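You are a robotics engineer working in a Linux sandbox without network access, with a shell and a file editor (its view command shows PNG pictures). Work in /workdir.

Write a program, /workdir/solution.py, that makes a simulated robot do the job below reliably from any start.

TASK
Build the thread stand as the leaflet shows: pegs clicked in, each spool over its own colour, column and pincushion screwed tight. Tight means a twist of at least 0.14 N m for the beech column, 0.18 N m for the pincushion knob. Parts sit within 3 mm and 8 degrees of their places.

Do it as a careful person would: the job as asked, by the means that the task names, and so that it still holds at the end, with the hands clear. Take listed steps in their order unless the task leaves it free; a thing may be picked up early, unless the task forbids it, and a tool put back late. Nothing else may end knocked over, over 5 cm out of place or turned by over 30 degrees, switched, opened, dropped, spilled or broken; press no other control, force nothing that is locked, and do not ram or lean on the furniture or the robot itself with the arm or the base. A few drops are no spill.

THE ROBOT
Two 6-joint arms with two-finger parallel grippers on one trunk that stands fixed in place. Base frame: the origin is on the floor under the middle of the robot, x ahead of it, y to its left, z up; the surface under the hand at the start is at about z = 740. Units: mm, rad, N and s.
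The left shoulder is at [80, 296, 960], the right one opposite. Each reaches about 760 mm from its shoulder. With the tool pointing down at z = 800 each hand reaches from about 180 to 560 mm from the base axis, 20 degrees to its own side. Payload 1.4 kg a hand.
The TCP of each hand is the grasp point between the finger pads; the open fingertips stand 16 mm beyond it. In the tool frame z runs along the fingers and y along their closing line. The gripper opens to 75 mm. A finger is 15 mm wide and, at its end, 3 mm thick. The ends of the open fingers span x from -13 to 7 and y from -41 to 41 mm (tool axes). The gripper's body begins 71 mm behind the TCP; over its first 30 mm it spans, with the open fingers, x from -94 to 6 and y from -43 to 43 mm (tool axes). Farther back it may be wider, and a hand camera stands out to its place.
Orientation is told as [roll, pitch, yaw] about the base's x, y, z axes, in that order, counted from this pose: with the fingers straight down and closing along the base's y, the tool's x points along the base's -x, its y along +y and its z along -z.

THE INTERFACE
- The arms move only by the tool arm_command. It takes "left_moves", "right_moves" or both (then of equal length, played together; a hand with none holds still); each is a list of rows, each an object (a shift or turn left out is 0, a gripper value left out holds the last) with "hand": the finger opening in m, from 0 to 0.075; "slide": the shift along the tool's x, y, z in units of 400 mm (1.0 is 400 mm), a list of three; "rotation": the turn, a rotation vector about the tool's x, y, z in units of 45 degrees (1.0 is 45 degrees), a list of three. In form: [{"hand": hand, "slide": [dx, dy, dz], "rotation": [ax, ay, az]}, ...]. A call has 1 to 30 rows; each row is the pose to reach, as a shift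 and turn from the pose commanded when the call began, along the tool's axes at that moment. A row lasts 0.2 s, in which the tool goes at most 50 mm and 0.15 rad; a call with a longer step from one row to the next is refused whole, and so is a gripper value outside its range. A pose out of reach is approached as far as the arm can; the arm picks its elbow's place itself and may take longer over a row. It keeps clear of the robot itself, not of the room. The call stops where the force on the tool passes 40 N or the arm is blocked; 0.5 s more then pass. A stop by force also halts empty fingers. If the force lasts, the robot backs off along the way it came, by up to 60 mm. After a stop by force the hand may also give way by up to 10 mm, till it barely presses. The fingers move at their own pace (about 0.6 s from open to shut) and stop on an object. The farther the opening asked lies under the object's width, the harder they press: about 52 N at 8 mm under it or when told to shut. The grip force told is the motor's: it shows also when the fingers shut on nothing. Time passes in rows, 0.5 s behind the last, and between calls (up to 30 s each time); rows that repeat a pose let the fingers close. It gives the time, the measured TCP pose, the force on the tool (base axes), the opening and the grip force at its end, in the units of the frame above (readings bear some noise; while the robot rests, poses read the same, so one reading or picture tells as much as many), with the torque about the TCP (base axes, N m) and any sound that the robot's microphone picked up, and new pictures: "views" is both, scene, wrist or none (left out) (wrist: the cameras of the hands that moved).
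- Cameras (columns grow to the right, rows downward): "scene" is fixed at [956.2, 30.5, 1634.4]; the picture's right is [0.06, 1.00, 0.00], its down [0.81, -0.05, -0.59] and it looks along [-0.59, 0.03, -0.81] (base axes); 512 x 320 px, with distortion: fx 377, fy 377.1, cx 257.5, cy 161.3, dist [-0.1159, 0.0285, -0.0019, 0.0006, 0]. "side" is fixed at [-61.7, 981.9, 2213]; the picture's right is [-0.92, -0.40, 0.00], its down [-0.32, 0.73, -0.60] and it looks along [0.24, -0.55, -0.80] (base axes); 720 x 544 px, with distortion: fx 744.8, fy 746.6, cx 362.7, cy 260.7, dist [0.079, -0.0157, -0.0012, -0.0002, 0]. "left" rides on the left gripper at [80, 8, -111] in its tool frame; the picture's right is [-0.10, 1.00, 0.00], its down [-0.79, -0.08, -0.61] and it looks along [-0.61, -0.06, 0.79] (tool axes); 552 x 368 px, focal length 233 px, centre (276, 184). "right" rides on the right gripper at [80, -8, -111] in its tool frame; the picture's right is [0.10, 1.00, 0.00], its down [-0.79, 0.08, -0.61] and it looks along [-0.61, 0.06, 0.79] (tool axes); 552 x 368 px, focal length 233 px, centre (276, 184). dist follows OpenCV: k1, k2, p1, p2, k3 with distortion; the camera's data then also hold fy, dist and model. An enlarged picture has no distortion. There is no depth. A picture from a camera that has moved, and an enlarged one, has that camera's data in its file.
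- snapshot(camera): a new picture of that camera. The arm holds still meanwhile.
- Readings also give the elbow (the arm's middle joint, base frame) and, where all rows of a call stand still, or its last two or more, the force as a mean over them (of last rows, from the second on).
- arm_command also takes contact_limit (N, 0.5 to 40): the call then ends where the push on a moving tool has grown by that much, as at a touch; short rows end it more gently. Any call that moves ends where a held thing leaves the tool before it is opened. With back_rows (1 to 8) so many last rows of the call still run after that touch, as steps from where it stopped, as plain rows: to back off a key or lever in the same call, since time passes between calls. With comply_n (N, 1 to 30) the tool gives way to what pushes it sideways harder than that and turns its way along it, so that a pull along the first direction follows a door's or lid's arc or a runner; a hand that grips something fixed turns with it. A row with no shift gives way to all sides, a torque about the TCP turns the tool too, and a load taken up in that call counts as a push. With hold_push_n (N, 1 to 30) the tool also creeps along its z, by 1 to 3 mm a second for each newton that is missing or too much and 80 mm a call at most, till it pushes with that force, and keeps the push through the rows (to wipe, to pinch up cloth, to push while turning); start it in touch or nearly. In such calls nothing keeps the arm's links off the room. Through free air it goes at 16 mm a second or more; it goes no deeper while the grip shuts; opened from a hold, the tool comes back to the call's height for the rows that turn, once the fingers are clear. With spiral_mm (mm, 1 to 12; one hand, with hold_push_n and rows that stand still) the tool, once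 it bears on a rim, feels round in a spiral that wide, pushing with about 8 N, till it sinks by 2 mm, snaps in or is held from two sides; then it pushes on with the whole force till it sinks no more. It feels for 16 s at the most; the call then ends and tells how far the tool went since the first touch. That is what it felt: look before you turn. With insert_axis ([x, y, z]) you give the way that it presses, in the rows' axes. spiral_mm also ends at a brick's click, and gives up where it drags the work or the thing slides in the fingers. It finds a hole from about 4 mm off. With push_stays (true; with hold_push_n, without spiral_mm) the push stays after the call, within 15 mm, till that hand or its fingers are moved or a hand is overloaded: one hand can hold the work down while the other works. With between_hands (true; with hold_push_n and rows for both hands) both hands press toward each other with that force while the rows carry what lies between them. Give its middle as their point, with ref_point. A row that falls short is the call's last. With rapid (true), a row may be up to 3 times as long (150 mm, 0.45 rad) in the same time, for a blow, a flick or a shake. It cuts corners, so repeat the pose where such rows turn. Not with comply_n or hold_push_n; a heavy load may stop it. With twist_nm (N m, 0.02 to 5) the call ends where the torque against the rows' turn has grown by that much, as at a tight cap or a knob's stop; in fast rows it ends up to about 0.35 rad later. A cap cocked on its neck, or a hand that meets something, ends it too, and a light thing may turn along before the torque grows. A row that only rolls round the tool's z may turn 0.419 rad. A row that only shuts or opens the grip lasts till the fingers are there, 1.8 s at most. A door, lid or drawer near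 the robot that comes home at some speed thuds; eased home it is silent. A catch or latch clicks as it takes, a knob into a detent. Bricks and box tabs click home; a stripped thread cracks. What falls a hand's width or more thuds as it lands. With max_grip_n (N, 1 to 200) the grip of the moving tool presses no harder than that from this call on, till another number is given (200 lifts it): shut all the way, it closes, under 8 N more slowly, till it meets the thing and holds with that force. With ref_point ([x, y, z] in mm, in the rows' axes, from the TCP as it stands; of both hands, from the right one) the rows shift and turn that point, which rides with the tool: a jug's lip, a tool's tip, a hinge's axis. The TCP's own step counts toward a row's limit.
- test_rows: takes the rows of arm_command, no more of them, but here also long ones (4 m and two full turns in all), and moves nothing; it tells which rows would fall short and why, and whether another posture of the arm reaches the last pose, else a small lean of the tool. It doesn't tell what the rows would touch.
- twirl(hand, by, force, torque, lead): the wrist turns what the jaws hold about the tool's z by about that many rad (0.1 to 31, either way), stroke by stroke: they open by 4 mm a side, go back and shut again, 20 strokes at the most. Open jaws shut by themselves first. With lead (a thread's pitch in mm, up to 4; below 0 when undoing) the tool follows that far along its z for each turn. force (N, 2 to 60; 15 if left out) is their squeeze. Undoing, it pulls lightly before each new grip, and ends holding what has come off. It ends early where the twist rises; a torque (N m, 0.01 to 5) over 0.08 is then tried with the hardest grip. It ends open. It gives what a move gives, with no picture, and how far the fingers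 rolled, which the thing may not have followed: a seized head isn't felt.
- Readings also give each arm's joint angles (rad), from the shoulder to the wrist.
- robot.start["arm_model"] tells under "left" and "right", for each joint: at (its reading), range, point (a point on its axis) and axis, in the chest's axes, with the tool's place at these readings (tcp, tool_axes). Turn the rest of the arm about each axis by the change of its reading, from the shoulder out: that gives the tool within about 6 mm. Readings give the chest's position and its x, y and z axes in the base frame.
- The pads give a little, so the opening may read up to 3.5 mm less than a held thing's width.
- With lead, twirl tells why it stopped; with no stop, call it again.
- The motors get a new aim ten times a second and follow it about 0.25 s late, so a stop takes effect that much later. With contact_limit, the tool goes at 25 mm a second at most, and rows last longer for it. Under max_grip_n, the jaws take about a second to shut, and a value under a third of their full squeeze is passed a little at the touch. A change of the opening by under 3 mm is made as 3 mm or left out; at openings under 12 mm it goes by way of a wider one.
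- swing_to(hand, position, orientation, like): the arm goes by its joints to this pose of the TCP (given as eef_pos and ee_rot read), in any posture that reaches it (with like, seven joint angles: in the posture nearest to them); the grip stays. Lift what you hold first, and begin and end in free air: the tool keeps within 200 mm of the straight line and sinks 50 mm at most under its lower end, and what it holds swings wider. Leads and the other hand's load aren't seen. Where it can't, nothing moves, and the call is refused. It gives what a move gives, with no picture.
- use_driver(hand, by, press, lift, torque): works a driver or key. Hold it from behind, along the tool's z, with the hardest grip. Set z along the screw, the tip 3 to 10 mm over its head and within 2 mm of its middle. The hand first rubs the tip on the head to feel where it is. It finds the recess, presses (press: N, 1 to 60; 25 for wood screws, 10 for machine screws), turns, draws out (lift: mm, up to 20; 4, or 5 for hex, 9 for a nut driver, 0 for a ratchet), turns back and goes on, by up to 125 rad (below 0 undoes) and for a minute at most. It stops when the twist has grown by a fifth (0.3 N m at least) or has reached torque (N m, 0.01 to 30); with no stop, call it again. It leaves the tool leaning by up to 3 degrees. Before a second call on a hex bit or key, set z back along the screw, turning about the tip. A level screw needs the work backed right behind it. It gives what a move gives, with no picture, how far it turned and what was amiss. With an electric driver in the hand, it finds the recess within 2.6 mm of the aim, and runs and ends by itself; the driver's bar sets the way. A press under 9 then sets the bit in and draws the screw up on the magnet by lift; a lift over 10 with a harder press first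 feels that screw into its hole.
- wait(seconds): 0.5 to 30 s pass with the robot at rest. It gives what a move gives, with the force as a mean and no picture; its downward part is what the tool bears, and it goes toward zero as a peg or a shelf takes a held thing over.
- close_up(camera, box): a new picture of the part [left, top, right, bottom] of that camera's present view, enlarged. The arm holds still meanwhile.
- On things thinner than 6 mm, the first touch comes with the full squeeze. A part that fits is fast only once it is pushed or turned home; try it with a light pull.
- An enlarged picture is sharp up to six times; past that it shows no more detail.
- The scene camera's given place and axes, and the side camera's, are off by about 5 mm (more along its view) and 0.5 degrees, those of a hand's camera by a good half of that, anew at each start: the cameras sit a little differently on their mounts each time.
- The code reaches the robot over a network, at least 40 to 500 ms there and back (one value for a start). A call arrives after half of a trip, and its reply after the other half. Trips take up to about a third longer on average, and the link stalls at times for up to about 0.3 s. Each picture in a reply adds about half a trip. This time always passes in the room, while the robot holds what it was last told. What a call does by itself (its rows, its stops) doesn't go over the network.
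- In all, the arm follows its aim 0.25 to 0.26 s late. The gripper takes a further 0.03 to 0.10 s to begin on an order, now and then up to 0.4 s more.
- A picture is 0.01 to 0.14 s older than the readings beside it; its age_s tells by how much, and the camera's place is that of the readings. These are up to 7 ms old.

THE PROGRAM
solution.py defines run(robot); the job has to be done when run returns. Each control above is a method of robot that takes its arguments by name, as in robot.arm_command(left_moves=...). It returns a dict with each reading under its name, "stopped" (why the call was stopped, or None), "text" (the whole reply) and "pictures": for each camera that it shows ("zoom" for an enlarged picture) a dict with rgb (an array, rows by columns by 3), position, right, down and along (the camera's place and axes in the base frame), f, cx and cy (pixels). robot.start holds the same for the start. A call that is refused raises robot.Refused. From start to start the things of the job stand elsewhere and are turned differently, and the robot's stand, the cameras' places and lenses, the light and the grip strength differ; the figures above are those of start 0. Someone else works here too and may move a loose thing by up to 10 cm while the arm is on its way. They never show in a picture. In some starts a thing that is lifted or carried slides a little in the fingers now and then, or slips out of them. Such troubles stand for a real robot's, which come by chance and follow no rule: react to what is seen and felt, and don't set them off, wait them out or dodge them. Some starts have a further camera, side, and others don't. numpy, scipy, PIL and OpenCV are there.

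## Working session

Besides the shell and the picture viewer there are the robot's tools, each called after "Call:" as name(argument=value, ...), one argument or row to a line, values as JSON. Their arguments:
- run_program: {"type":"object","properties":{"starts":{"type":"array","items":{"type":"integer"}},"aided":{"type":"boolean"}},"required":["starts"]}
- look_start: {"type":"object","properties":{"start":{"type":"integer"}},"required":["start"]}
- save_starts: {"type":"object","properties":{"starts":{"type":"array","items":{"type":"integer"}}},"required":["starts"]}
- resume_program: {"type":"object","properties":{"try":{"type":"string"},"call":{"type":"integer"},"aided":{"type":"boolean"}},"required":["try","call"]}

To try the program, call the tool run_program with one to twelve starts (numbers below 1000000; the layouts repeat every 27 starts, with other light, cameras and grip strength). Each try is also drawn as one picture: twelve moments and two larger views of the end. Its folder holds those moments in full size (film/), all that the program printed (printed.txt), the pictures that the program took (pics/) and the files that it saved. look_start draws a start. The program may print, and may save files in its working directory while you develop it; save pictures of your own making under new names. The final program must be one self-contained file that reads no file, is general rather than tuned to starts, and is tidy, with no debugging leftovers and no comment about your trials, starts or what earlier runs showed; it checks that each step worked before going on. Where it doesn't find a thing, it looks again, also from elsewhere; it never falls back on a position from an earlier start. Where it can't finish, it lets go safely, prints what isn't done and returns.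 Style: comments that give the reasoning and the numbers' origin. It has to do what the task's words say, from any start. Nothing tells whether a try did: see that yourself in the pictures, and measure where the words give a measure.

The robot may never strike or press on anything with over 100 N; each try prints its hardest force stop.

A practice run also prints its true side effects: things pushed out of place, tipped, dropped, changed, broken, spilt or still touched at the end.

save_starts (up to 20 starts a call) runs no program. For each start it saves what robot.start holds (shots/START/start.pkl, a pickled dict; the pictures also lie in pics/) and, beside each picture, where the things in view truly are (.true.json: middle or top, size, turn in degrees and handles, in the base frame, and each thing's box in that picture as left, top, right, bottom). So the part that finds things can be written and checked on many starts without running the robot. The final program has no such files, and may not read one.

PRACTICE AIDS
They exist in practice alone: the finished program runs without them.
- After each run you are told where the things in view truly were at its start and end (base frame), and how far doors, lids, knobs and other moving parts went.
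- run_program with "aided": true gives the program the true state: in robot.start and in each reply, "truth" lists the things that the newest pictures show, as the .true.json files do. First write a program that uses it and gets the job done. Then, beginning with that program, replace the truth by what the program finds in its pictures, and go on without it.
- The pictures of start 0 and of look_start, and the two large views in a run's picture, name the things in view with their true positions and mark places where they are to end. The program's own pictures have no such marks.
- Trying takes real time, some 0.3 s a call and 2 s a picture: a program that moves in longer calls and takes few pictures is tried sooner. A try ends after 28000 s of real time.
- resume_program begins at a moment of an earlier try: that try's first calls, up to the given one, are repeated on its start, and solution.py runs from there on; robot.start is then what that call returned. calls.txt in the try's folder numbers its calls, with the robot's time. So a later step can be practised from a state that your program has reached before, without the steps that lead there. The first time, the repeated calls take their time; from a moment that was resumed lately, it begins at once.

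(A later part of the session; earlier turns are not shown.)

View /workdir/v/m.png

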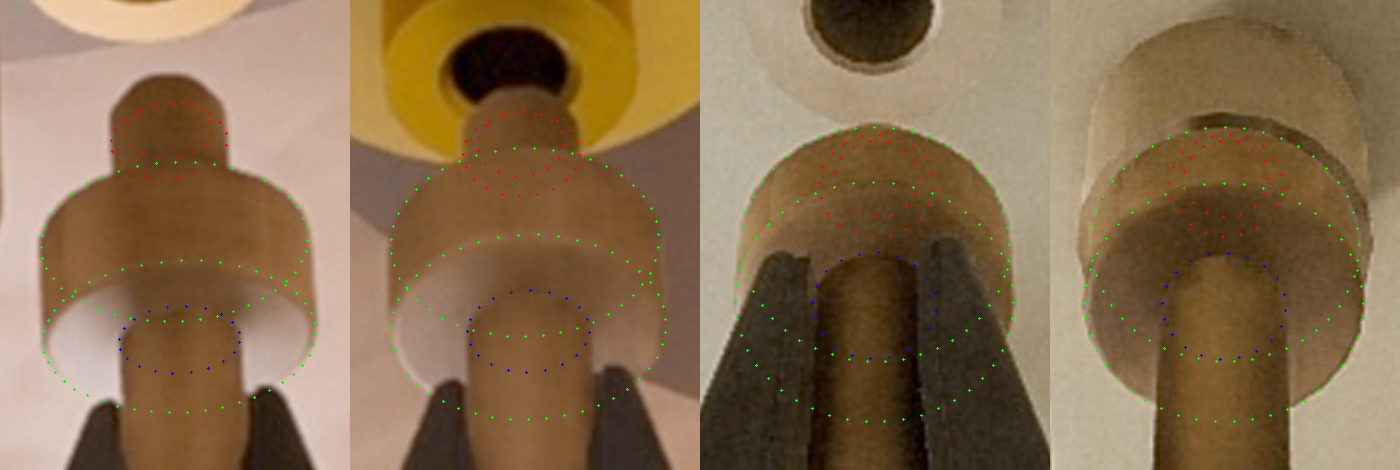

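```bash
cd /workdir && wc -l src/*.py
```

```text
    57 src/dev.py
    27 src/e1.py
    26 src/e2.py
    24 src/e3.py
    35 src/e4.py
    31 src/e5.py
    28 src/e6.py
    66 src/exp_lib.py
   172 src/p1_geometry.py
   294 src/p2_arm.py
   284 src/p3_parts.py
   224 src/p4_vision.py
   272 src/p5_bench.py
   171 src/p6_find.py
   173 src/p7_plan.py
   308 src/p8_skills.py
   158 src/p9_job.py
    83 src/vis0.py
    79 src/x_col.py
    41 src/x_lib.py
    44 src/x_peg.py
    43 src/x_photo.py
    28 src/x_survey.py
     8 src/x_tmp.py
    59 src/x_touch.py
  2735 total
```

```bash
cd /workdir && cat src/p1*.py src/p2*.py src/p3*.py
```

```text
"""Builds the thread stand in the leaflet's order: column, pegs, spools, shelf, bobbins, pincushion.

The arms are soft and their readings lie centimetres off, so everything rests on the hand cameras.
Models of the parts are fitted to the edges in the pictures. Each such sighting both places the part
and corrects a model of the arm's errors. A part is always measured in the fingers and its seat in
the same view before it goes on, and is looked at again afterwards.

Units are mm, rad, N and N m. A pose is a 4 x 4 matrix; most functions also take stacks of them.
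"""
from functools import lru_cache

import cv2
import numpy as np
from scipy.optimize import linear_sum_assignment
from scipy.spatial import ConvexHull
from scipy.spatial.transform import Rotation

X, Y, Z = np.eye(3)
inv = np.linalg.inv
norm = np.linalg.norm


class Setback(Exception):
    """A step did not work out; the caller may look again and try anew."""
    weight = 1


class Missing(Setback):
    """A search has found nothing. Searching again is less likely to help than repeating another step."""
    weight = 5


# ---------------------------------------------------------------------------------------- poses

def shift(vector):
    vector = np.asarray(vector, float)
    pose = np.tile(np.eye(4), vector.shape[:-1] + (1, 1))
    pose[..., :3, 3] = vector
    return pose


def turn(vector):
    """The pose that turns by a rotation vector."""
    vector = np.asarray(vector, float)
    pose = shift(0 * vector)
    matrices = Rotation.from_rotvec(vector.reshape(-1, 3)).as_matrix()
    pose[..., :3, :3] = matrices.reshape(vector.shape + (3,))
    return pose


def about(axis, angle):
    return turn(np.multiply.outer(angle, axis))


def carry(pose, points):
    return points @ np.swapaxes(pose[..., :3, :3], -1, -2) + pose[..., None, :3, 3]


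def difference(pose, origin):
    """The shift and the rotation vector, in the outer axes, that lead from origin to pose."""
    matrices = pose[..., :3, :3] @ np.swapaxes(origin[..., :3, :3], -1, -2)
    vectors = Rotation.from_matrix(matrices.reshape(-1, 3, 3)).as_rotvec()
    return np.concatenate([(pose - origin)[..., :3, 3], vectors.reshape(matrices.shape[:-1])], -1)


def displaced(pose, step):
    """The inverse of difference."""
    moved = turn(step[..., 3:]) @ pose
    moved[..., :3, 3] = pose[..., :3, 3] + step[..., :3]
    return moved


def tilt_of(pose):
    return np.arccos(np.clip(pose[..., 2, 2], -1, 1))


def yaw_of(pose):
    return np.arctan2(pose[..., 1, 0] - pose[..., 0, 1], pose[..., 0, 0] + pose[..., 1, 1])


def unspun(pose):
    """The pose with the same axis whose y is level, as for a round thing that has toppled along its x."""
    return shift(pose[:3, 3]) @ about(Z, np.arctan2(pose[1, 2], pose[0, 2])) @ about(Y, tilt_of(pose))


def grid(*axes):
    """All combinations of the values on the axes, one to a row."""
    return np.stack(np.meshgrid(*axes, indexing="ij"), -1).reshape(-1, len(axes)).astype(float)


def span(half, step):
    return step * np.arange(-round(half / step), round(half / step) + 1)


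def circle(radius, count):
    angles = np.arange(count) * 2 * np.pi / count
    return radius * np.c_[np.cos(angles), np.sin(angles)]


# ---------------------------------------------------------------------------------------- the arm's chain
# The lengths and limits are those of robot.start["arm_model"], put in closed form so that thousands
# of hand poses can be weighed at once. The joints are heading, shoulder, elbow, wrist pitch, wrist
# yaw and roll; the first four move the wrist in one upright plane.

HEADING, SHOULDER, ELBOW, PITCH, YAW, ROLL = range(6)
MOUNT = np.array([60.0, 300.0, 0.0])             # the left heading axis, from the chest
SHOULDER_OUT, UPPER_ARM, FOREARM, WRIST = 20.0, 264.0, 252.24, 74.0
STRAIGHT = 0.2403                                # the elbow's reading when it is stretched
FLANGE_TO_TCP = shift([44.0, 0.0, 166.33])
DOWN = np.diag([-1.0, 1.0, -1.0, 1.0])           # the tool at roll, pitch and yaw 0
# The joints' ranges. The heading is kept to the front and the elbow to its bent side.
LOWEST = np.array([-1.8, -1.52, STRAIGHT + 0.05, -1.52, -1.52, -2.04])
HIGHEST = np.array([1.8, 2.04, 3.03, 1.52, 1.52, 2.04])
# A pose keeps this far inside them, as the commands have to lead the joints. The elbow keeps further
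# from stretched, where it could no longer move the hand outward.
RESERVE = np.array([0.08, 0.08, 0.2, 0.08, 0.08, 0.08])


def unfold(q):
    """Joint angles -> heading, the wrist's reach and height, the hand's pitch, wrist yaw, roll."""
    heading, shoulder, elbow, pitch, yaw, roll = np.moveaxis(q, -1, 0)
    forearm = shoulder + elbow - STRAIGHT
    reach = UPPER_ARM * np.sin(shoulder) + FOREARM * np.sin(forearm)
    height = UPPER_ARM * np.cos(shoulder) + FOREARM * np.cos(forearm)
    return np.stack([heading, reach, height, shoulder + elbow + pitch - np.pi, yaw, roll], -1)


def fold(unfolded, least_bend=0.0):
    """The inverse of unfold. A wrist that is too far out keeps its height and is drawn in."""
    heading, reach, height, hand, yaw, roll = np.moveaxis(unfolded, -1, 0)
    squares, product = UPPER_ARM ** 2 + FOREARM ** 2, 2 * UPPER_ARM * FOREARM
    reach = np.minimum(reach, np.sqrt(np.maximum(squares + product * np.cos(least_bend) - height ** 2, 0)))
    bend = np.arccos(np.clip((reach ** 2 + height ** 2 - squares) / product, -1, 1))
    shoulder = np.arctan2(reach, height) - np.arctan2(FOREARM * np.sin(bend), UPPER_ARM + FOREARM * np.cos(bend))
    elbow = bend + STRAIGHT
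    return np.stack([heading, shoulder, elbow, hand + np.pi - shoulder - elbow, yaw, roll], -1)


def chain(q):
    """The tool's pose, from the arm's mount, if the arm were as its drawing says."""
    heading, reach, height, hand, yaw, roll = np.moveaxis(unfold(q), -1, 0)
    wrist = shift(np.stack([SHOULDER_OUT + reach, 0 * reach, height], -1))
    return (about(Z, heading) @ wrist @ about(Y, hand) @ shift(-WRIST * Z)
            @ about(X, yaw) @ about(Z, roll) @ DOWN @ FLANGE_TO_TCP)


def unchain(pose):
    """The inverse of chain. A pose out of reach gives a stretched elbow."""
    flange = pose @ inv(FLANGE_TO_TCP) @ DOWN
    heading = np.arctan2(flange[..., 1, 3], flange[..., 0, 3])
    flange = about(Z, -heading) @ flange
    hand = np.arctan2(flange[..., 0, 2], flange[..., 2, 2])
    return fold(np.stack([heading,
                          flange[..., 0, 3] - SHOULDER_OUT + WRIST * np.sin(hand),
                          flange[..., 2, 3] + WRIST * np.cos(hand),
                          hand,
                          np.arcsin(np.clip(-flange[..., 1, 2], -1, 1)),
                          np.arctan2(flange[..., 1, 0], flange[..., 1, 1])], -1))


def jacobian(q):
    return difference(chain(q + 1e-5 * np.eye(6)), chain(q)).T / 1e-5


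def leeway(q):
    """How far the joint nearest to a limit is from it; below 0 the pose can't be held."""
    return (np.minimum(q - LOWEST, HIGHEST - q) - RESERVE).min(-1)


def hand_turn(yaw, lean):
    """The hand pointing down, its fingers leaning away from its camera, turned by yaw."""
    return about(Z, yaw) @ about(Y, -np.asarray(lean)) @ DOWN


# ---------------------------------------------------------------------------------------- calibration

class Calibration:
    """A Kalman filter over the errors of both arms and the places of the things that stand upright.

    A thing stays put and level while a camera moves round it; that is all the filter goes by.
    """

    OFFSET, SAG = slice(0, 6), slice(6, 9)
    MOUNT_SHIFT, MOUNT_TURN, CAMERA_SHIFT, CAMERA_TURN = (slice(i, i + 3) for i in (9, 12, 15, 18))
    # The spreads cover the errors that the robot's description owns up to: 2 to 6 degrees at the
    # hand, and about 3 mm and 0.3 degrees at its camera's mount.
    SPREAD = np.repeat([0.05, 0.015, 10.0, 0.025, 3.0, 0.005], [6, 3, 3, 3, 3, 3])
    # What the model leaves unexplained in one sighting (mm and rad).
    UNEXPLAINED = np.diag(np.repeat([1.0, 0.003], 3) ** 2)
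    # Nothing shows where the whole scene stands, or how it is turned. So the left arm's mount sets that.
    DATUM = [HEADING, 9, 10, 14]

    def __init__(self):
        self.state = np.zeros(0)
        self.covariance = np.zeros((0, 0))

    def enrol(self, values, spreads):
        """Adds unknowns and returns their indices."""
        slots = len(self.state) + np.arange(len(values))
        self.state = np.r_[self.state, values]
        self.covariance = np.pad(self.covariance, (0, len(values)))
        self.loosen(slots, spreads)
        return slots

    def loosen(self, slots, spreads):
        self.covariance[slots, slots] += np.square(spreads)

    def update(self, slots, misfit, noise, gate=30.0):
        """Makes misfit(state[slots]) small. Returns False, and changes nothing, if it is past belief."""
        state = self.state
        for _ in range(3):
            values = misfit(state[slots] + np.vstack([0 * slots, 1e-5 * np.eye(len(slots))]))
            slope = (values[1:] - values[0]).T / 1e-5
            surprise = slope @ (state - self.state)[slots] - values[0]
            cross = self.covariance[:, slots] @ slope.T
            weight = inv(slope @ cross[slots] + noise)
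            state = self.state + cross @ weight @ surprise
        if surprise @ weight @ surprise > gate:
            return False
        self.state = state
        self.covariance -= cross @ weight @ cross.T
        self.covariance = (self.covariance + self.covariance.T) / 2
        return True


# ---------------------------------------------------------------------------------------- the arms

class Arm:
    """One arm, steered joint by joint.

    Friction makes each joint trail its command by a nearly constant angle, a centimetre or more at the
    hand. So a command leads the wanted angle by that lag, which is learnt from move to move.
    """

    LAG = np.array([0.013, 0.033, 0.027, 0.026, 0.022, 0.020])   # read off free moves
    STIFFNESS = np.array([70.0, 76.0, 76.0, 9.0, 9.0, 4.8])      # N m / rad, from pressing on the table
    # The readings are the motors'. Against the hand camera's picture, a motor runs ahead of its link by
    # a share of its own lag, and by its gear's play.
    WIND_UP = np.array([0.13, 0.055, 0.055, 0.10, 0.11, 0.11])
    PLAY = np.array([0.0022, 0.0, 0.0, 0.0007, 0.0013, 0.0013])
    KICK_YIELD = 0.45                                            # a joint moves by this share of a kick's excess
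    WIDEST = 75.0

    def __init__(self, robot, side, calibration):
        self.robot, self.side, self.calibration = robot, side, calibration
        self.sign = 1.0 if side == "left" else -1.0
        self.mount = shift(np.round(robot.start["chest position"]) + MOUNT * [1, self.sign, 1])
        spreads = Calibration.SPREAD.copy()
        spreads[Calibration.DATUM] *= 0.0 if side == "left" else 1.4
        self.slots = calibration.enrol(0 * spreads, spreads)
        self.lags = np.array([self.LAG, self.LAG])               # going up and going down
        self.kicks = 0.006 + self.lags                           # the least kicks that move the joints
        self.command = None                                      # in joint angles; None while it isn't known
        self.read(robot.start)
        self.held = None                                         # the thing that it carries
        self.gripping = False                                    # whether the fingers are told to shut
        self.cast = np.zeros(2)                                  # the camera's colour cast
        self.heard = ""
        picture = robot.start["pictures"][side]
        camera = shift(picture["position"])
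        axes = np.transpose([picture[name] for name in ("right", "down", "along")])
        camera[:3, :3] = Rotation.from_matrix(axes).as_matrix()
        self.lens = inv(self.mount @ chain(self.reading)) @ camera
        self.focal, self.centre = picture["f"], np.array([picture["cx"], picture["cy"]])
        self.size = np.array(np.shape(picture["rgb"])[1::-1])

    def read(self, reply):
        """Takes the joint angles from a reply. They come in steps of 0.1 degree; the position refines them."""
        raw = reply[self.side + "_joint angles"]
        q = np.array([-self.sign * raw[0], raw[1], raw[3], raw[4],
                      self.sign * (raw[5] - np.pi / 2), self.sign * raw[6]])
        told = shift(reply[self.side + "_eef_pos"])
        told[:3, :3] = Rotation.from_euler("xyz", reply[self.side + "_ee_rot"]).as_matrix()
        weights = 1 / np.repeat([0.1, 0.0006], 3)
        slope = jacobian(q) * weights[:, None]
        error = difference(told @ DOWN, self.mount @ chain(q)) * weights
        self.reading = q + np.linalg.solve(slope.T @ slope + np.eye(6) / 0.0006 ** 2, slope.T @ error)
        load = 0 if self.command is None else self.command - self.reading
        self.q = self.reading - self.WIND_UP * load - self.PLAY * np.tanh(load / 0.003)
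        self.opening = reply[self.side + "_width"]
        self.force = np.array(reply[self.side + "_force"])
        self.moment = np.array(reply[self.side + "_moment"])

    # ---- where the hand truly is

    @staticmethod
    def true_angles(errors, q):
        """The links' angles with the motors' offsets and the sag under the arm's weight."""
        unfolded = unfold(q)
        hand = -130 * np.sin(unfolded[..., 3])          # the hand's weight acts about 130 mm below the wrist
        whole = unfolded[..., 1] + hand
        levers = np.stack([whole, whole - UPPER_ARM * np.sin(q[..., SHOULDER]), hand], -1) / 400
        angles = q + errors[..., Calibration.OFFSET]
        angles[..., SHOULDER:YAW] += errors[..., Calibration.SAG] * levers
        return angles

    def true_mount(self, errors):
        return self.mount @ shift(errors[..., Calibration.MOUNT_SHIFT]) @ turn(errors[..., Calibration.MOUNT_TURN])

    def true_lens(self, errors):
        return shift(errors[..., Calibration.CAMERA_SHIFT]) @ self.lens @ turn(errors[..., Calibration.CAMERA_TURN])

    def true_tool(self, errors, q):
        return self.true_mount(errors) @ chain(self.true_angles(errors, q))

    @property
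    def errors(self):
        return self.calibration.state[self.slots]

    def tool(self, q=None):
        return self.true_tool(self.errors, self.q if q is None else q)

    pose = property(tool)

    def locate(self, point, q=None):
        """Where a point of the tool is in the room."""
        return carry(self.tool(q), point[None])[..., 0, :]

    def joints(self, pose):
        """The angles at which the tool truly has this pose."""
        q = wanted = unchain(inv(self.true_mount(self.errors)) @ pose)
        for _ in range(3):
            q = q + wanted - self.true_angles(self.errors, q)
        return q

    def margin(self, pose):
        """The leeway at this pose; out of reach stays out of reach, whatever the elbow's offset."""
        bend = unchain(inv(self.true_mount(self.errors)) @ pose)[..., ELBOW] - (LOWEST + RESERVE)[ELBOW]
< truncated lines 329-466 >
... np.pi, count + 1)[1:])) / 2


# ---------------------------------------------------------------------------------------- the parts

class Shape:
    """A thing as upright cylinders: rows of x, y, radius, bottom, top, each with its marks.

    The marks say which edges show in a picture: t the top rim, f its far half (a rounded rim shows little
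    or no edge on its near side), b the bottom rim, s the two sides, d the outline of a dome. A cylinder
    without height is a hole's mouth or a painted disc.
    """

    def __init__(self, *layers):
        self.solids = np.array([(0, 0, *layer[:3]) for layer in layers], float).reshape(-1, 5)
        self.marks = [layer[3] for layer in layers]

    def plus(self, other, *places):
        """This shape together with a copy of another at each place."""
        whole = Shape()
        whole.solids = np.vstack([self.solids] + [other.solids + (x, y, 0, z, z) for x, y, z in places])
        whole.marks = self.marks + other.marks * len(places)
        return whole

    @classmethod
    def of(cls, things, frame):
        """The shape of several upright things together, in the axes of a frame."""
        whole = cls()
        whole.solids = np.vstack([Thing(thing.kind, inv(frame) @ thing.pose).solids() for thing in things])
        whole.marks = [marks for thing in things for marks in thing.kind.shape.marks]
        return whole

    @property
    def radius(self):
        return (norm(self.solids[:, :2], axis=1) + self.solids[:, 2]).max()

    @property
    def top(self):
        return self.solids[:, 4].max()

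    def rims(self):
        """Points round the top and the bottom of each cylinder."""
        return np.vstack([np.c_[(x, y) + circle(radius, int(radius) + 4), np.full(int(radius) + 4, z)]
                          for x, y, radius, bottom, top in self.solids for z in (bottom, top)])

    def edges(self, eye, step):
        """Points, step apart, on the edges as seen from eye, and the edges' directions there."""
        found = []
        for (x, y, radius, bottom, top), marks in zip(self.solids, self.marks):
            count = max(10, int(2 * np.pi * radius / step))
            ring = np.c_[circle(1.0, count), np.zeros(count)]
            towards = eye - (x, y, bottom)
            for mark, z, arc in (("b", bottom, ring), ("t", top, ring), ("f", top, ring[ring @ towards < radius])):
                if mark in marks:
                    found.append(((x, y, z) + radius * arc, np.cross(Z, arc)))
            if "s" in marks and norm(towards[:2]) > 1.2 * radius:
                count = max(2, int(0.7 * (top - bottom) / step))
                rise = np.outer((np.arange(count) + 0.5) / count * (top - bottom), Z)
                for side in (1, -1):
                    angle = np.arctan2(towards[1], towards[0]) + side * np.arccos(radius / norm(towards[:2]))
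                    foot = np.array([x + radius * np.cos(angle), y + radius * np.sin(angle), bottom])
                    found.append((foot + rise, np.tile(side * Z, (count, 1))))
            if "d" in marks:
                # Scaled to a unit ball, the outline is the circle where the sight lines touch.
                scale = np.array([radius, radius, top - bottom])
                far = norm(towards / scale)
                axes = np.linalg.svd((towards / scale)[None])[2]
                points = towards / scale / far ** 2 + np.sqrt(1 - 1 / far ** 2) * ring[:, :2] @ axes[1:]
                upper = points[:, 2] > 0
                found.append(((x, y, bottom) + points[upper] * scale, np.cross(towards / scale, points[upper]) * scale))
        directions = np.vstack([directions for _, directions in found])
        return np.vstack([points for points, _ in found]), directions / norm(directions, axis=1)[:, None]


def blocked(points, eye, solids):
    """Which sight lines from the points to eye pass through one of the upright cylinders."""
    solids = solids[solids[:, 4] > solids[:, 3]] + (0, 0, -0.15, 0.15, -0.15)   # no face hides its own rim
    sight = eye - points
    offset = points[:, None, :2] - solids[:, :2]
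    flat = (sight[:, :2] ** 2).sum(1)[:, None] + 1e-9
    middle = -(offset * sight[:, None, :2]).sum(2) / flat
    square = middle ** 2 - ((offset ** 2).sum(2) - solids[:, 2] ** 2) / flat
    half = np.sqrt(np.maximum(square, 0))
    low, high = ((solids[:, column] - points[:, 2:]) / (sight[:, 2:] + 1e-9) for column in (3, 4))
    enters = np.maximum(np.maximum(middle - half, np.minimum(low, high)), 0)
    leaves = np.minimum(np.minimum(middle + half, np.maximum(low, high)), 1)
    return (enters < leaves).any(1)


def gap(points, solids):
    """The least distance from a cloud of points (or from each of a stack of clouds) to the cylinders."""
    least = np.full(points.shape[:-2], 1000.0)
    for x, y, radius, bottom, top in solids:
        beside = np.hypot(points[..., 0] - x, points[..., 1] - y) - radius
        beyond = np.maximum(points[..., 2] - top, bottom - points[..., 2])
        distance = np.hypot(np.maximum(beside, 0), np.maximum(beyond, 0)) + np.minimum(np.maximum(beside, beyond), 0)
        least = np.minimum(least, distance.min(-1))
    return least


class Kind:
    """What is the same for all things of one sort."""

    def __init__(self, name, shape, count, width=0.0, hold=0.0, lead=0.0, drop=0.0, twist=0.0,
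                 foot=743.0, sides=0, band=None, reversible=False):
        self.name, self.shape, self.count = name, shape, count
        self.width, self.hold = width, hold      # across where it is gripped; how high the pads take it
        self.lead, self.drop = lead, drop        # how high over its seat it meets its pin, and is let go
        self.twist = twist                       # what counts as tight, if it is screwed on
        self.foot = foot                         # the height in the room at which it stands
        self.sides = sides                       # in how many positions it looks alike; 0 for round things
        self.band = band                         # radius, bottom and top of its coloured part
        self.reversible = reversible             # either end may be up

    def attitudes(self, tilts):
        """Its poses on the ground at the origin, tilted by these angles towards all sides."""
        spins = about(Z, np.arange(0, 2 * np.pi / self.sides, 0.5) if self.sides else np.zeros(1))
        poses = []
        for tilt in tilts:
            ways = np.arange(0, 2 * np.pi if tilt else 0.1, np.pi / (6 if self.shape.top < 30 else 12))
            if self.reversible and tilt == np.pi / 2:
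                ways = ways[ways < np.pi - 0.01]
            if self is PEG and tilt == np.pi / 2:
                tilt += np.arctan((9 - 3.5) / 48)            # a peg lies on its collar and its tip
            pose = about(Y, tilt) @ shift(-self.shape.top / 2 * Z)
            pose[2, 3] -= carry(pose, self.shape.rims())[:, 2].min()
            poses.extend((about(Z, ways)[:, None] @ pose @ spins).reshape(-1, 4, 4))
        return np.array(poses)


class Thing:
    """A thing stands by itself or rides on a host: an arm, or the part that it is mounted on."""

    def __init__(self, kind, pose, colour=None):
        self.kind, self.colour = kind, colour
        self.host, self.own = None, pose          # own is the pose in the host's axes
        self.home = None                          # where it belongs in those axes, once it is mounted
        self.slots = None                         # its place among the calibration's unknowns
        self.failed = []                          # the closing lines of the grips that didn't get it

    def __str__(self):
        return f"{self.colour} {self.kind.name}" if self.colour else self.kind.name

    @property
    def pose(self):
        return self.own if self.host is None else self.host.pose @ self.own

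    @pose.setter
    def pose(self, pose):
        self.own = pose if self.host is None else inv(self.host.pose) @ pose

    def attach(self, host):
        pose, self.host, self.slots = self.pose, host, None
        self.pose = pose

    @property
    def mounted(self):
        return isinstance(self.host, Thing)

    @property
    def place(self):
        return self.pose[:3, 3]

    @property
    def middle(self):
        return carry(self.pose, self.kind.shape.top / 2 * Z[None])[0]

    @property
    def upright(self):
        return tilt_of(self.pose) < 0.1

    def solids(self):
        """Its cylinders in the room; a thing that lies is covered by a row of upright ones."""
        solids, pose, bulge = self.kind.shape.solids, self.pose, 0
        if not self.upright:
            solids = np.array([(x, y, radius, z, z) for x, y, radius, bottom, top in solids
                               for z in np.linspace(bottom, top, int((top - bottom) / max(radius, 4)) + 2)])
            bulge = solids[:, 2] * np.sin(tilt_of(pose))
        low, high = (carry(pose, solids[:, [0, 1, column]]) for column in (3, 4))
        return np.c_[low[:, :2], solids[:, 2], low[:, 2] - bulge, high[:, 2] + bulge]


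# The sizes were measured in close pictures from several sides. A part's origin is the middle of its
# foot; the base's is the middle of its top face.
TABLE, TRAY = 740.0, 744.0
HOME = 3.0                                 # a part that stands less than this above its seat is home
WORK_AREA = ((160, 760), (-660, 660))      # in x and y: as far as the arms reach on the table
# The discs' and threads' colours in the hand cameras, as logarithms of red and of blue over green.
HUES = {"red": (0.97, -0.27), "yellow": (0.22, -1.05), "green": (-0.3, -0.41), "blue": (-0.36, 0.3), "white": (0.02, -0.03)}
SOCKETS = np.c_[circle(62.0, 5), np.zeros(5)]
SHELF_PINS = np.c_[circle(35.0, 3), np.zeros(3)]

BASE = Kind("base", Shape((89.8, -22.4, -4.2, "b"), (86, -4.2, -0.4, "t"),
                          (15.8, -0.4, 3.1, "bt"), (3, 3.1, 17.7, "s"))
            .plus(Shape((21.5, 0, 0, "t"), (8.8, 0, 12.3, "bts"), (4.05, 12.1, 12.1, "t")), *SOCKETS),
            1, foot=762.4, sides=5)
COLUMN = Kind("column", Shape((13.3, 0, 7.4, "bs"), (13.3, 7.4, 62.4, "bs"), (13.3, 62.4, 70, "bts"),
                              (2.75, 70, 102, "bs"), (1.8, 102, 104, "t")),
              1, width=26.6, hold=42.0, lead=14.6, drop=4.5, twist=0.14)
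PEG = Kind("peg", Shape((3.5, 0, 9.65, ""), (9, 9.65, 17.2, "bfs"), (4.03, 17.2, 63, "s"),
                        (2.45, 63, 67, "tf")),
           5, width=8.0, hold=26.0, lead=9.7, foot=746.8)
SPOOL = Kind("spool", Shape((14.95, 0, 3, "bt"), (14.45, 5.6, 37, "bs"), (14.95, 37, 39, "b"),
                            (14.95, 40, 40, "t"), (5.52, 40, 40, "t"), (4.57, 39.05, 39.05, "t")),
             5, width=29.0, hold=25.0, lead=49.8, drop=4.0, band=(14.5, 9, 33), reversible=True)
SHELF = Kind("shelf", Shape((47, 0, 6.9, "bt"), (11, 6.9, 22, "bts"), (3.8, 22, 22, "t"))
             .plus(Shape((2.57, 6.9, 23, "s"), (1.67, 23, 25.7, "t")), *SHELF_PINS),
             1, width=22.0, hold=17.0, lead=34.0, drop=2.0, sides=3)
BOBBIN = Kind("bobbin", Shape((10.47, 0, 1.05, "bt"), (9.85, 1.05, 11.05, "s"), (10.47, 11.05, 11.45, "b"),
                              (10.47, 12, 12, "t"), (3.9, 12, 12, "t"), (3.25, 11.35, 11.35, "t")),
              3, width=21.0, hold=8.0, lead=18.8, drop=4.0, band=(9.9, 2.5, 8), reversible=True)
CUSHION = Kind("pincushion", Shape((20, 0, 14.1, "bts"), (19, 14.1, 21, "b"), (19.4, 18, 35, "d")),
               1, width=40.0, hold=10.0, lead=12.0, drop=4.0, twist=0.18, band=(19.4, 17, 24))
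PARTS = (COLUMN, PEG, SPOOL, SHELF, BOBBIN, CUSHION)


# ---------------------------------------------------------------------------------------- the hand's bulk
# In the tool's axes, from the robot's description and from pictures of one hand taken by the other.

FINGER_Z = (15.5, 0, -10, -20, -26, -44, -56)
FINGER_FRONT = (-6, -19, -28, -38, -45, -68, -90)
FINGER_BACK = 6.0                                      # this edge is straight
FINGER_THICK = (3, 6, 7.5, 12, 15, 27, 27)
BOXES = (((-94, 10), (-45, 45), (-150, -60)),          # the gripper's body
         ((10, 70), (-10, 10), (-135, -118)),          # the camera's bracket
         ((62, 108), (-30, 30), (-143, -98)))          # the camera


class Fingertips(Shape):
    """The outline of both fingertips as their own camera sees them."""

    CORNERS = np.array([(4.85, 7.15, -10.3), (5, 2.57, 14.85), (4.25, 0.05, 15.05), (-6.2, 0, 14.85), (-20.65, 0, -1.45)])
    radius, top = 20.0, 15.0

    def __init__(self, opening):
        super().__init__()
        corners = self.CORNERS + opening / 2 * Y
        self.lines = [line for side in (corners, corners * (1, -1, 1)) for line in zip(side, side[1:])]

    def edges(self, eye, step):
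        counts = [max(3, int(norm(end - start) / step)) for start, end in self.lines]
        return (np.vstack([np.linspace(*line, 2 * count + 1)[1::2] for line, count in zip(self.lines, counts)]),
                np.repeat([(end - start) / norm(end - start) for start, end in self.lines], counts, axis=0))


def finger_points(opening, step=6.0):
    points = []
    for z in np.linspace(FINGER_Z[0], FINGER_Z[-1], int(72 / step) + 1):
        front, thick = (np.interp(-z, np.negative(FINGER_Z), values) for values in (FINGER_FRONT, FINGER_THICK))
        across = np.linspace(0, thick, int(thick / step / 1.5) + 2) + opening / 2
        layer = grid(np.linspace(FINGER_BACK, front, int((FINGER_BACK - front) / step) + 2), across, [z])
        rim = np.isin(layer[:, 0], (FINGER_BACK, front)) | np.isin(layer[:, 1], across[[0, -1]])
        points.append(layer[rim])
    return np.vstack(points)


def box_points(limits, step=11.0):
    points = grid(*(np.linspace(low, high, int((high - low) / step) + 2) for low, high in limits))
    return points[(points[:, 2] == limits[2][1]) | np.isin(points[:, 0], limits[0])]


@lru_cache(maxsize=32)
def hand_points(opening):
    finger = finger_points(opening)
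    return np.vstack([finger, finger * (1, -1, 1), *map(box_points, BOXES)])


def hand_faces(opening):
    """The faces of the convex pieces that can stand in the hand camera's sight."""
    finger = finger_points(opening, 12.0)
    pieces = [piece * (1, side, 1) for side in (1, -1) for piece in (finger[finger[:, 2] > -21], finger[finger[:, 2] < -19])]
    pieces.append(grid((-94, 12), (-62, 62), (-150, -68)))
    return [np.unique(ConvexHull(piece).equations.round(6), axis=0) for piece in pieces]


def behind_hand(points, eye, faces):
    """Which sight lines, in the tool's axes, pass through the hand."""
    hidden = np.zeros(len(points), bool)
    for planes in faces:
        start, end = points @ planes[:, :3].T + planes[:, 3] - 0.3, eye @ planes[:, :3].T + planes[:, 3] - 0.3
        crossing = start / (start - end + 1e-12)
        enters = np.where(start > 0, np.where(end > 0, np.inf, crossing), 0).max(1)
        leaves = np.where((end > 0) & (start <= 0), crossing, 1).min(1)
        hidden |= enters < leaves
    return hidden
```

```bash
cd /workdir && sed -n 150,294p src/p2*.py
```

```text
        for _ in range(3):
            q = q + wanted - self.true_angles(self.errors, q)
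        return q

    def margin(self, pose):
        """The leeway at this pose; out of reach stays out of reach, whatever the elbow's offset."""
        bend = unchain(inv(self.true_mount(self.errors)) @ pose)[..., ELBOW] - (LOWEST + RESERVE)[ELBOW]
        return np.minimum(leeway(self.joints(pose)), bend)

    # ---- commands

    def resume(self):
        """Makes the command known again, at the start or after a stop, without moving the hand."""
        pose = self.mount @ chain(self.reading)
        angles = Rotation.from_matrix((pose @ DOWN)[:3, :3]).as_euler("xyz")
        reply = self.robot.swing_to(hand=self.side, position=pose[:3, 3].tolist(), orientation=angles.tolist())
        self.command = self.reading
        self.read(reply)

    def play(self, commands, opening=None, **limits):
        """Sends joint commands, a row each, split where a row would pass 50 mm or 0.15 rad."""
        if self.command is None:
            self.resume()
        rows = [self.command]
        for command in np.clip(commands, LOWEST, HIGHEST):
            step = difference(chain(command), chain(rows[-1]))
            count = int(max(norm(step[:3]) / 47, norm(step[3:]) / 0.142)) + 1
            rows.extend(np.linspace(rows[-1], command, count + 1)[1:])
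        for first in range(1, len(rows), 30):
            batch = np.array(rows[first:first + 30])
            steps = difference(inv(chain(self.command)) @ chain(batch), np.eye(4))
            moves = [{"slide": (step[:3] / 400).tolist(), "rotation": (step[3:] / (np.pi / 4)).tolist()}
                     for step in steps]
            if opening is not None:
                moves[0]["hand"], self.gripping = min(opening, self.WIDEST) / 1000, opening == 0
            reply = self.robot.arm_command(**{self.side + "_moves": moves}, **limits)
            trouble = reply["stopped"] or ("out of reach" in reply["text"] and "out of reach")
            self.command = None if trouble else batch[-1]
            self.read(reply)
            self.heard += reply["text"]
            if trouble:
                raise Setback(f"the {self.side} arm was stopped: {trouble}")

    def lead(self, path):
        """The commands that make the joints follow a path, and the way each joint's last run went."""
        steps = np.diff(np.vstack([self.q, path]), axis=0)
        sense = np.sign(steps) * (abs(steps).sum(0) > 0.004)      # smaller steps can't be made this way
        for row in range(1, len(sense)):
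            sense[row] = np.where(abs(steps[row]) > 1e-5, sense[row], sense[row - 1])
        lags = np.where(sense > 0, self.lags[0], self.lags[1]) * sense
        last_run = (np.cumprod(sense[::-1] == sense[-1], axis=0) * steps[::-1]).sum(0)
        return np.vstack([self.q + 0.7 * lags[0], path + lags]), last_run

    def glide(self, path, opening=None, free=True):
        """Follows joint angles, a row each, and ends without load. A move through free air tells the lags."""
        commands, last_run = self.lead(path)
        self.play([*commands, commands[-1], commands[-1], path[-1]], opening)
        if free:
            short = np.clip((path[-1] - self.q) * np.sign(last_run), -0.01, 0.01)
            self.lags += 0.5 * short * np.array([last_run > 0.015, last_run < -0.015])
            self.lags = np.clip(self.lags, 0.3 * self.LAG, 2 * self.LAG)

    def bear_along(self, path, force, point):
        """Follows joint angles while a point of the tool presses down, and stays under that load."""
        commands, _ = self.lead(path)
        commands += [self.bearing(force, point, q) for q in (self.q, *path)]
        self.play([*commands, commands[-1]])

    def relax(self, opening=None):
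        """Takes all load off the joints; then, if an opening is given, moves the fingers."""
        if self.command is None or (abs(self.command - self.q) > 0.5 * self.LAG).any():
            self.play([self.q] * 2)
        if opening is not None:
            self.play([self.q] * 4, opening)

    def line(self, pose, speed=12.0, **options):
        """Takes the tool straight to a pose, by speed mm a row at most."""
        start = self.tool()
        step = difference(pose, start)
        count = int(1.5 * max(norm(step[:3]), 320 * norm(step[3:])) / speed) + 2
        poses = displaced(start, np.outer(ease(count), step))
        self.glide(fold(unfold(self.joints(poses)), least_bend=0.12), **options)

    # The last millimetres. A joint that is led slowly sticks and then jumps by 2 to 6 mm at the hand, but a
    # short kick moves it by less. Heading and elbow rest meanwhile: the wrist does the aiming, which tilts
    # the hand by a degree at most, and the shoulder alone swings the hand down on a known arc.

    def poised(self, pose, height):
        """The tool's pose from which the shoulder alone lowers it by height to this pose."""
        q = self.joints(pose)
        q[SHOULDER] += height / jacobian(q)[2, SHOULDER]
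        return self.tool(q)

    def solve(self, point, target):
        """The angles that take a point of the tool to a target by shoulder and wrist alone."""
        q, free = self.q.copy(), [SHOULDER, PITCH, YAW]
        for _ in range(4):
            slope = (self.locate(point, q + 1e-5 * np.eye(6)[free]) - self.locate(point, q)).T / 1e-5
            q[free] += np.linalg.solve(slope, target - self.locate(point, q))
        return q

    def kick(self, step):
        """Moves joints by a few milliradians, with a command that lasts for one row only."""
        start, sense = self.q, np.sign(step)
        ways = np.array([sense > 0, sense < 0])
        kick = (self.kicks * ways).sum(0) + np.minimum(abs(step), 0.02) / self.KICK_YIELD
        self.play([start + sense * kick, start + step, start + step])
        short = np.clip(abs(step) - sense * (self.q - start), -0.004, 0.004)
        self.kicks = np.clip(self.kicks + ways * 0.4 * short / self.KICK_YIELD, 0.5 * self.LAG, 2.2 * self.LAG)

    def aim(self, point, target, within, height=0.0, leeway=1.0):
        """Brings a point of the tool onto the shoulder's arc through a target, height (give or take leeway) above it."""
        for _ in range(8):
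            step = self.solve(point, target) - self.q
            rise = -jacobian(self.q)[2, SHOULDER]
            step[SHOULDER] -= height / rise
            # The fingertips are 260 mm from the wrist.
            step *= abs(step) * (0, rise / leeway, 0, 260 / within, 260 / within, 0) > 1
            if not step.any():
                break
            self.kick(step)

    def bearing(self, force, point, q):
        """The commands' share that makes a point of the tool press down with a force."""
        slope = (self.locate(point, q + 1e-5 * np.eye(6)) - self.locate(point, q))[:, 2] / 1e-5
        return -force * slope / 1000 / self.STIFFNESS

    def lower(self, height):
        """Swings the hand down by the shoulder alone. What stops it short bears 0.4 N for each millimetre."""
        step = -height / jacobian(self.q)[2, SHOULDER]
        self.play(self.q + np.outer(self.lags[0, SHOULDER] + step * np.minimum(np.arange(7) / 4, 1), np.eye(6)[SHOULDER]))

    def press(self, force, point, wiggle=0.0):
        """Presses a point of the tool down on what it touches, while the wrist urges it round with wiggle N."""
        command = self.q + self.bearing(force, point, self.q) + self.lags[0] * np.eye(6)[SHOULDER]
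        rows = list(np.linspace(self.command, command, 4)[1:])
        if wiggle:
            size = self.LAG + 0.26 * wiggle / self.STIFFNESS
            rows.extend(command + size * (circle(1.0, 6) @ np.eye(6)[[PITCH, YAW]])[[*range(6), *range(5, -1, -1)]])
        self.play([*rows, command, command])


def ease(count):
    """Shares of a way for count rows, with a gentle start and end."""
    return (1 - np.cos(np.linspace(0, np.pi, count + 1)[1:])) / 2
```

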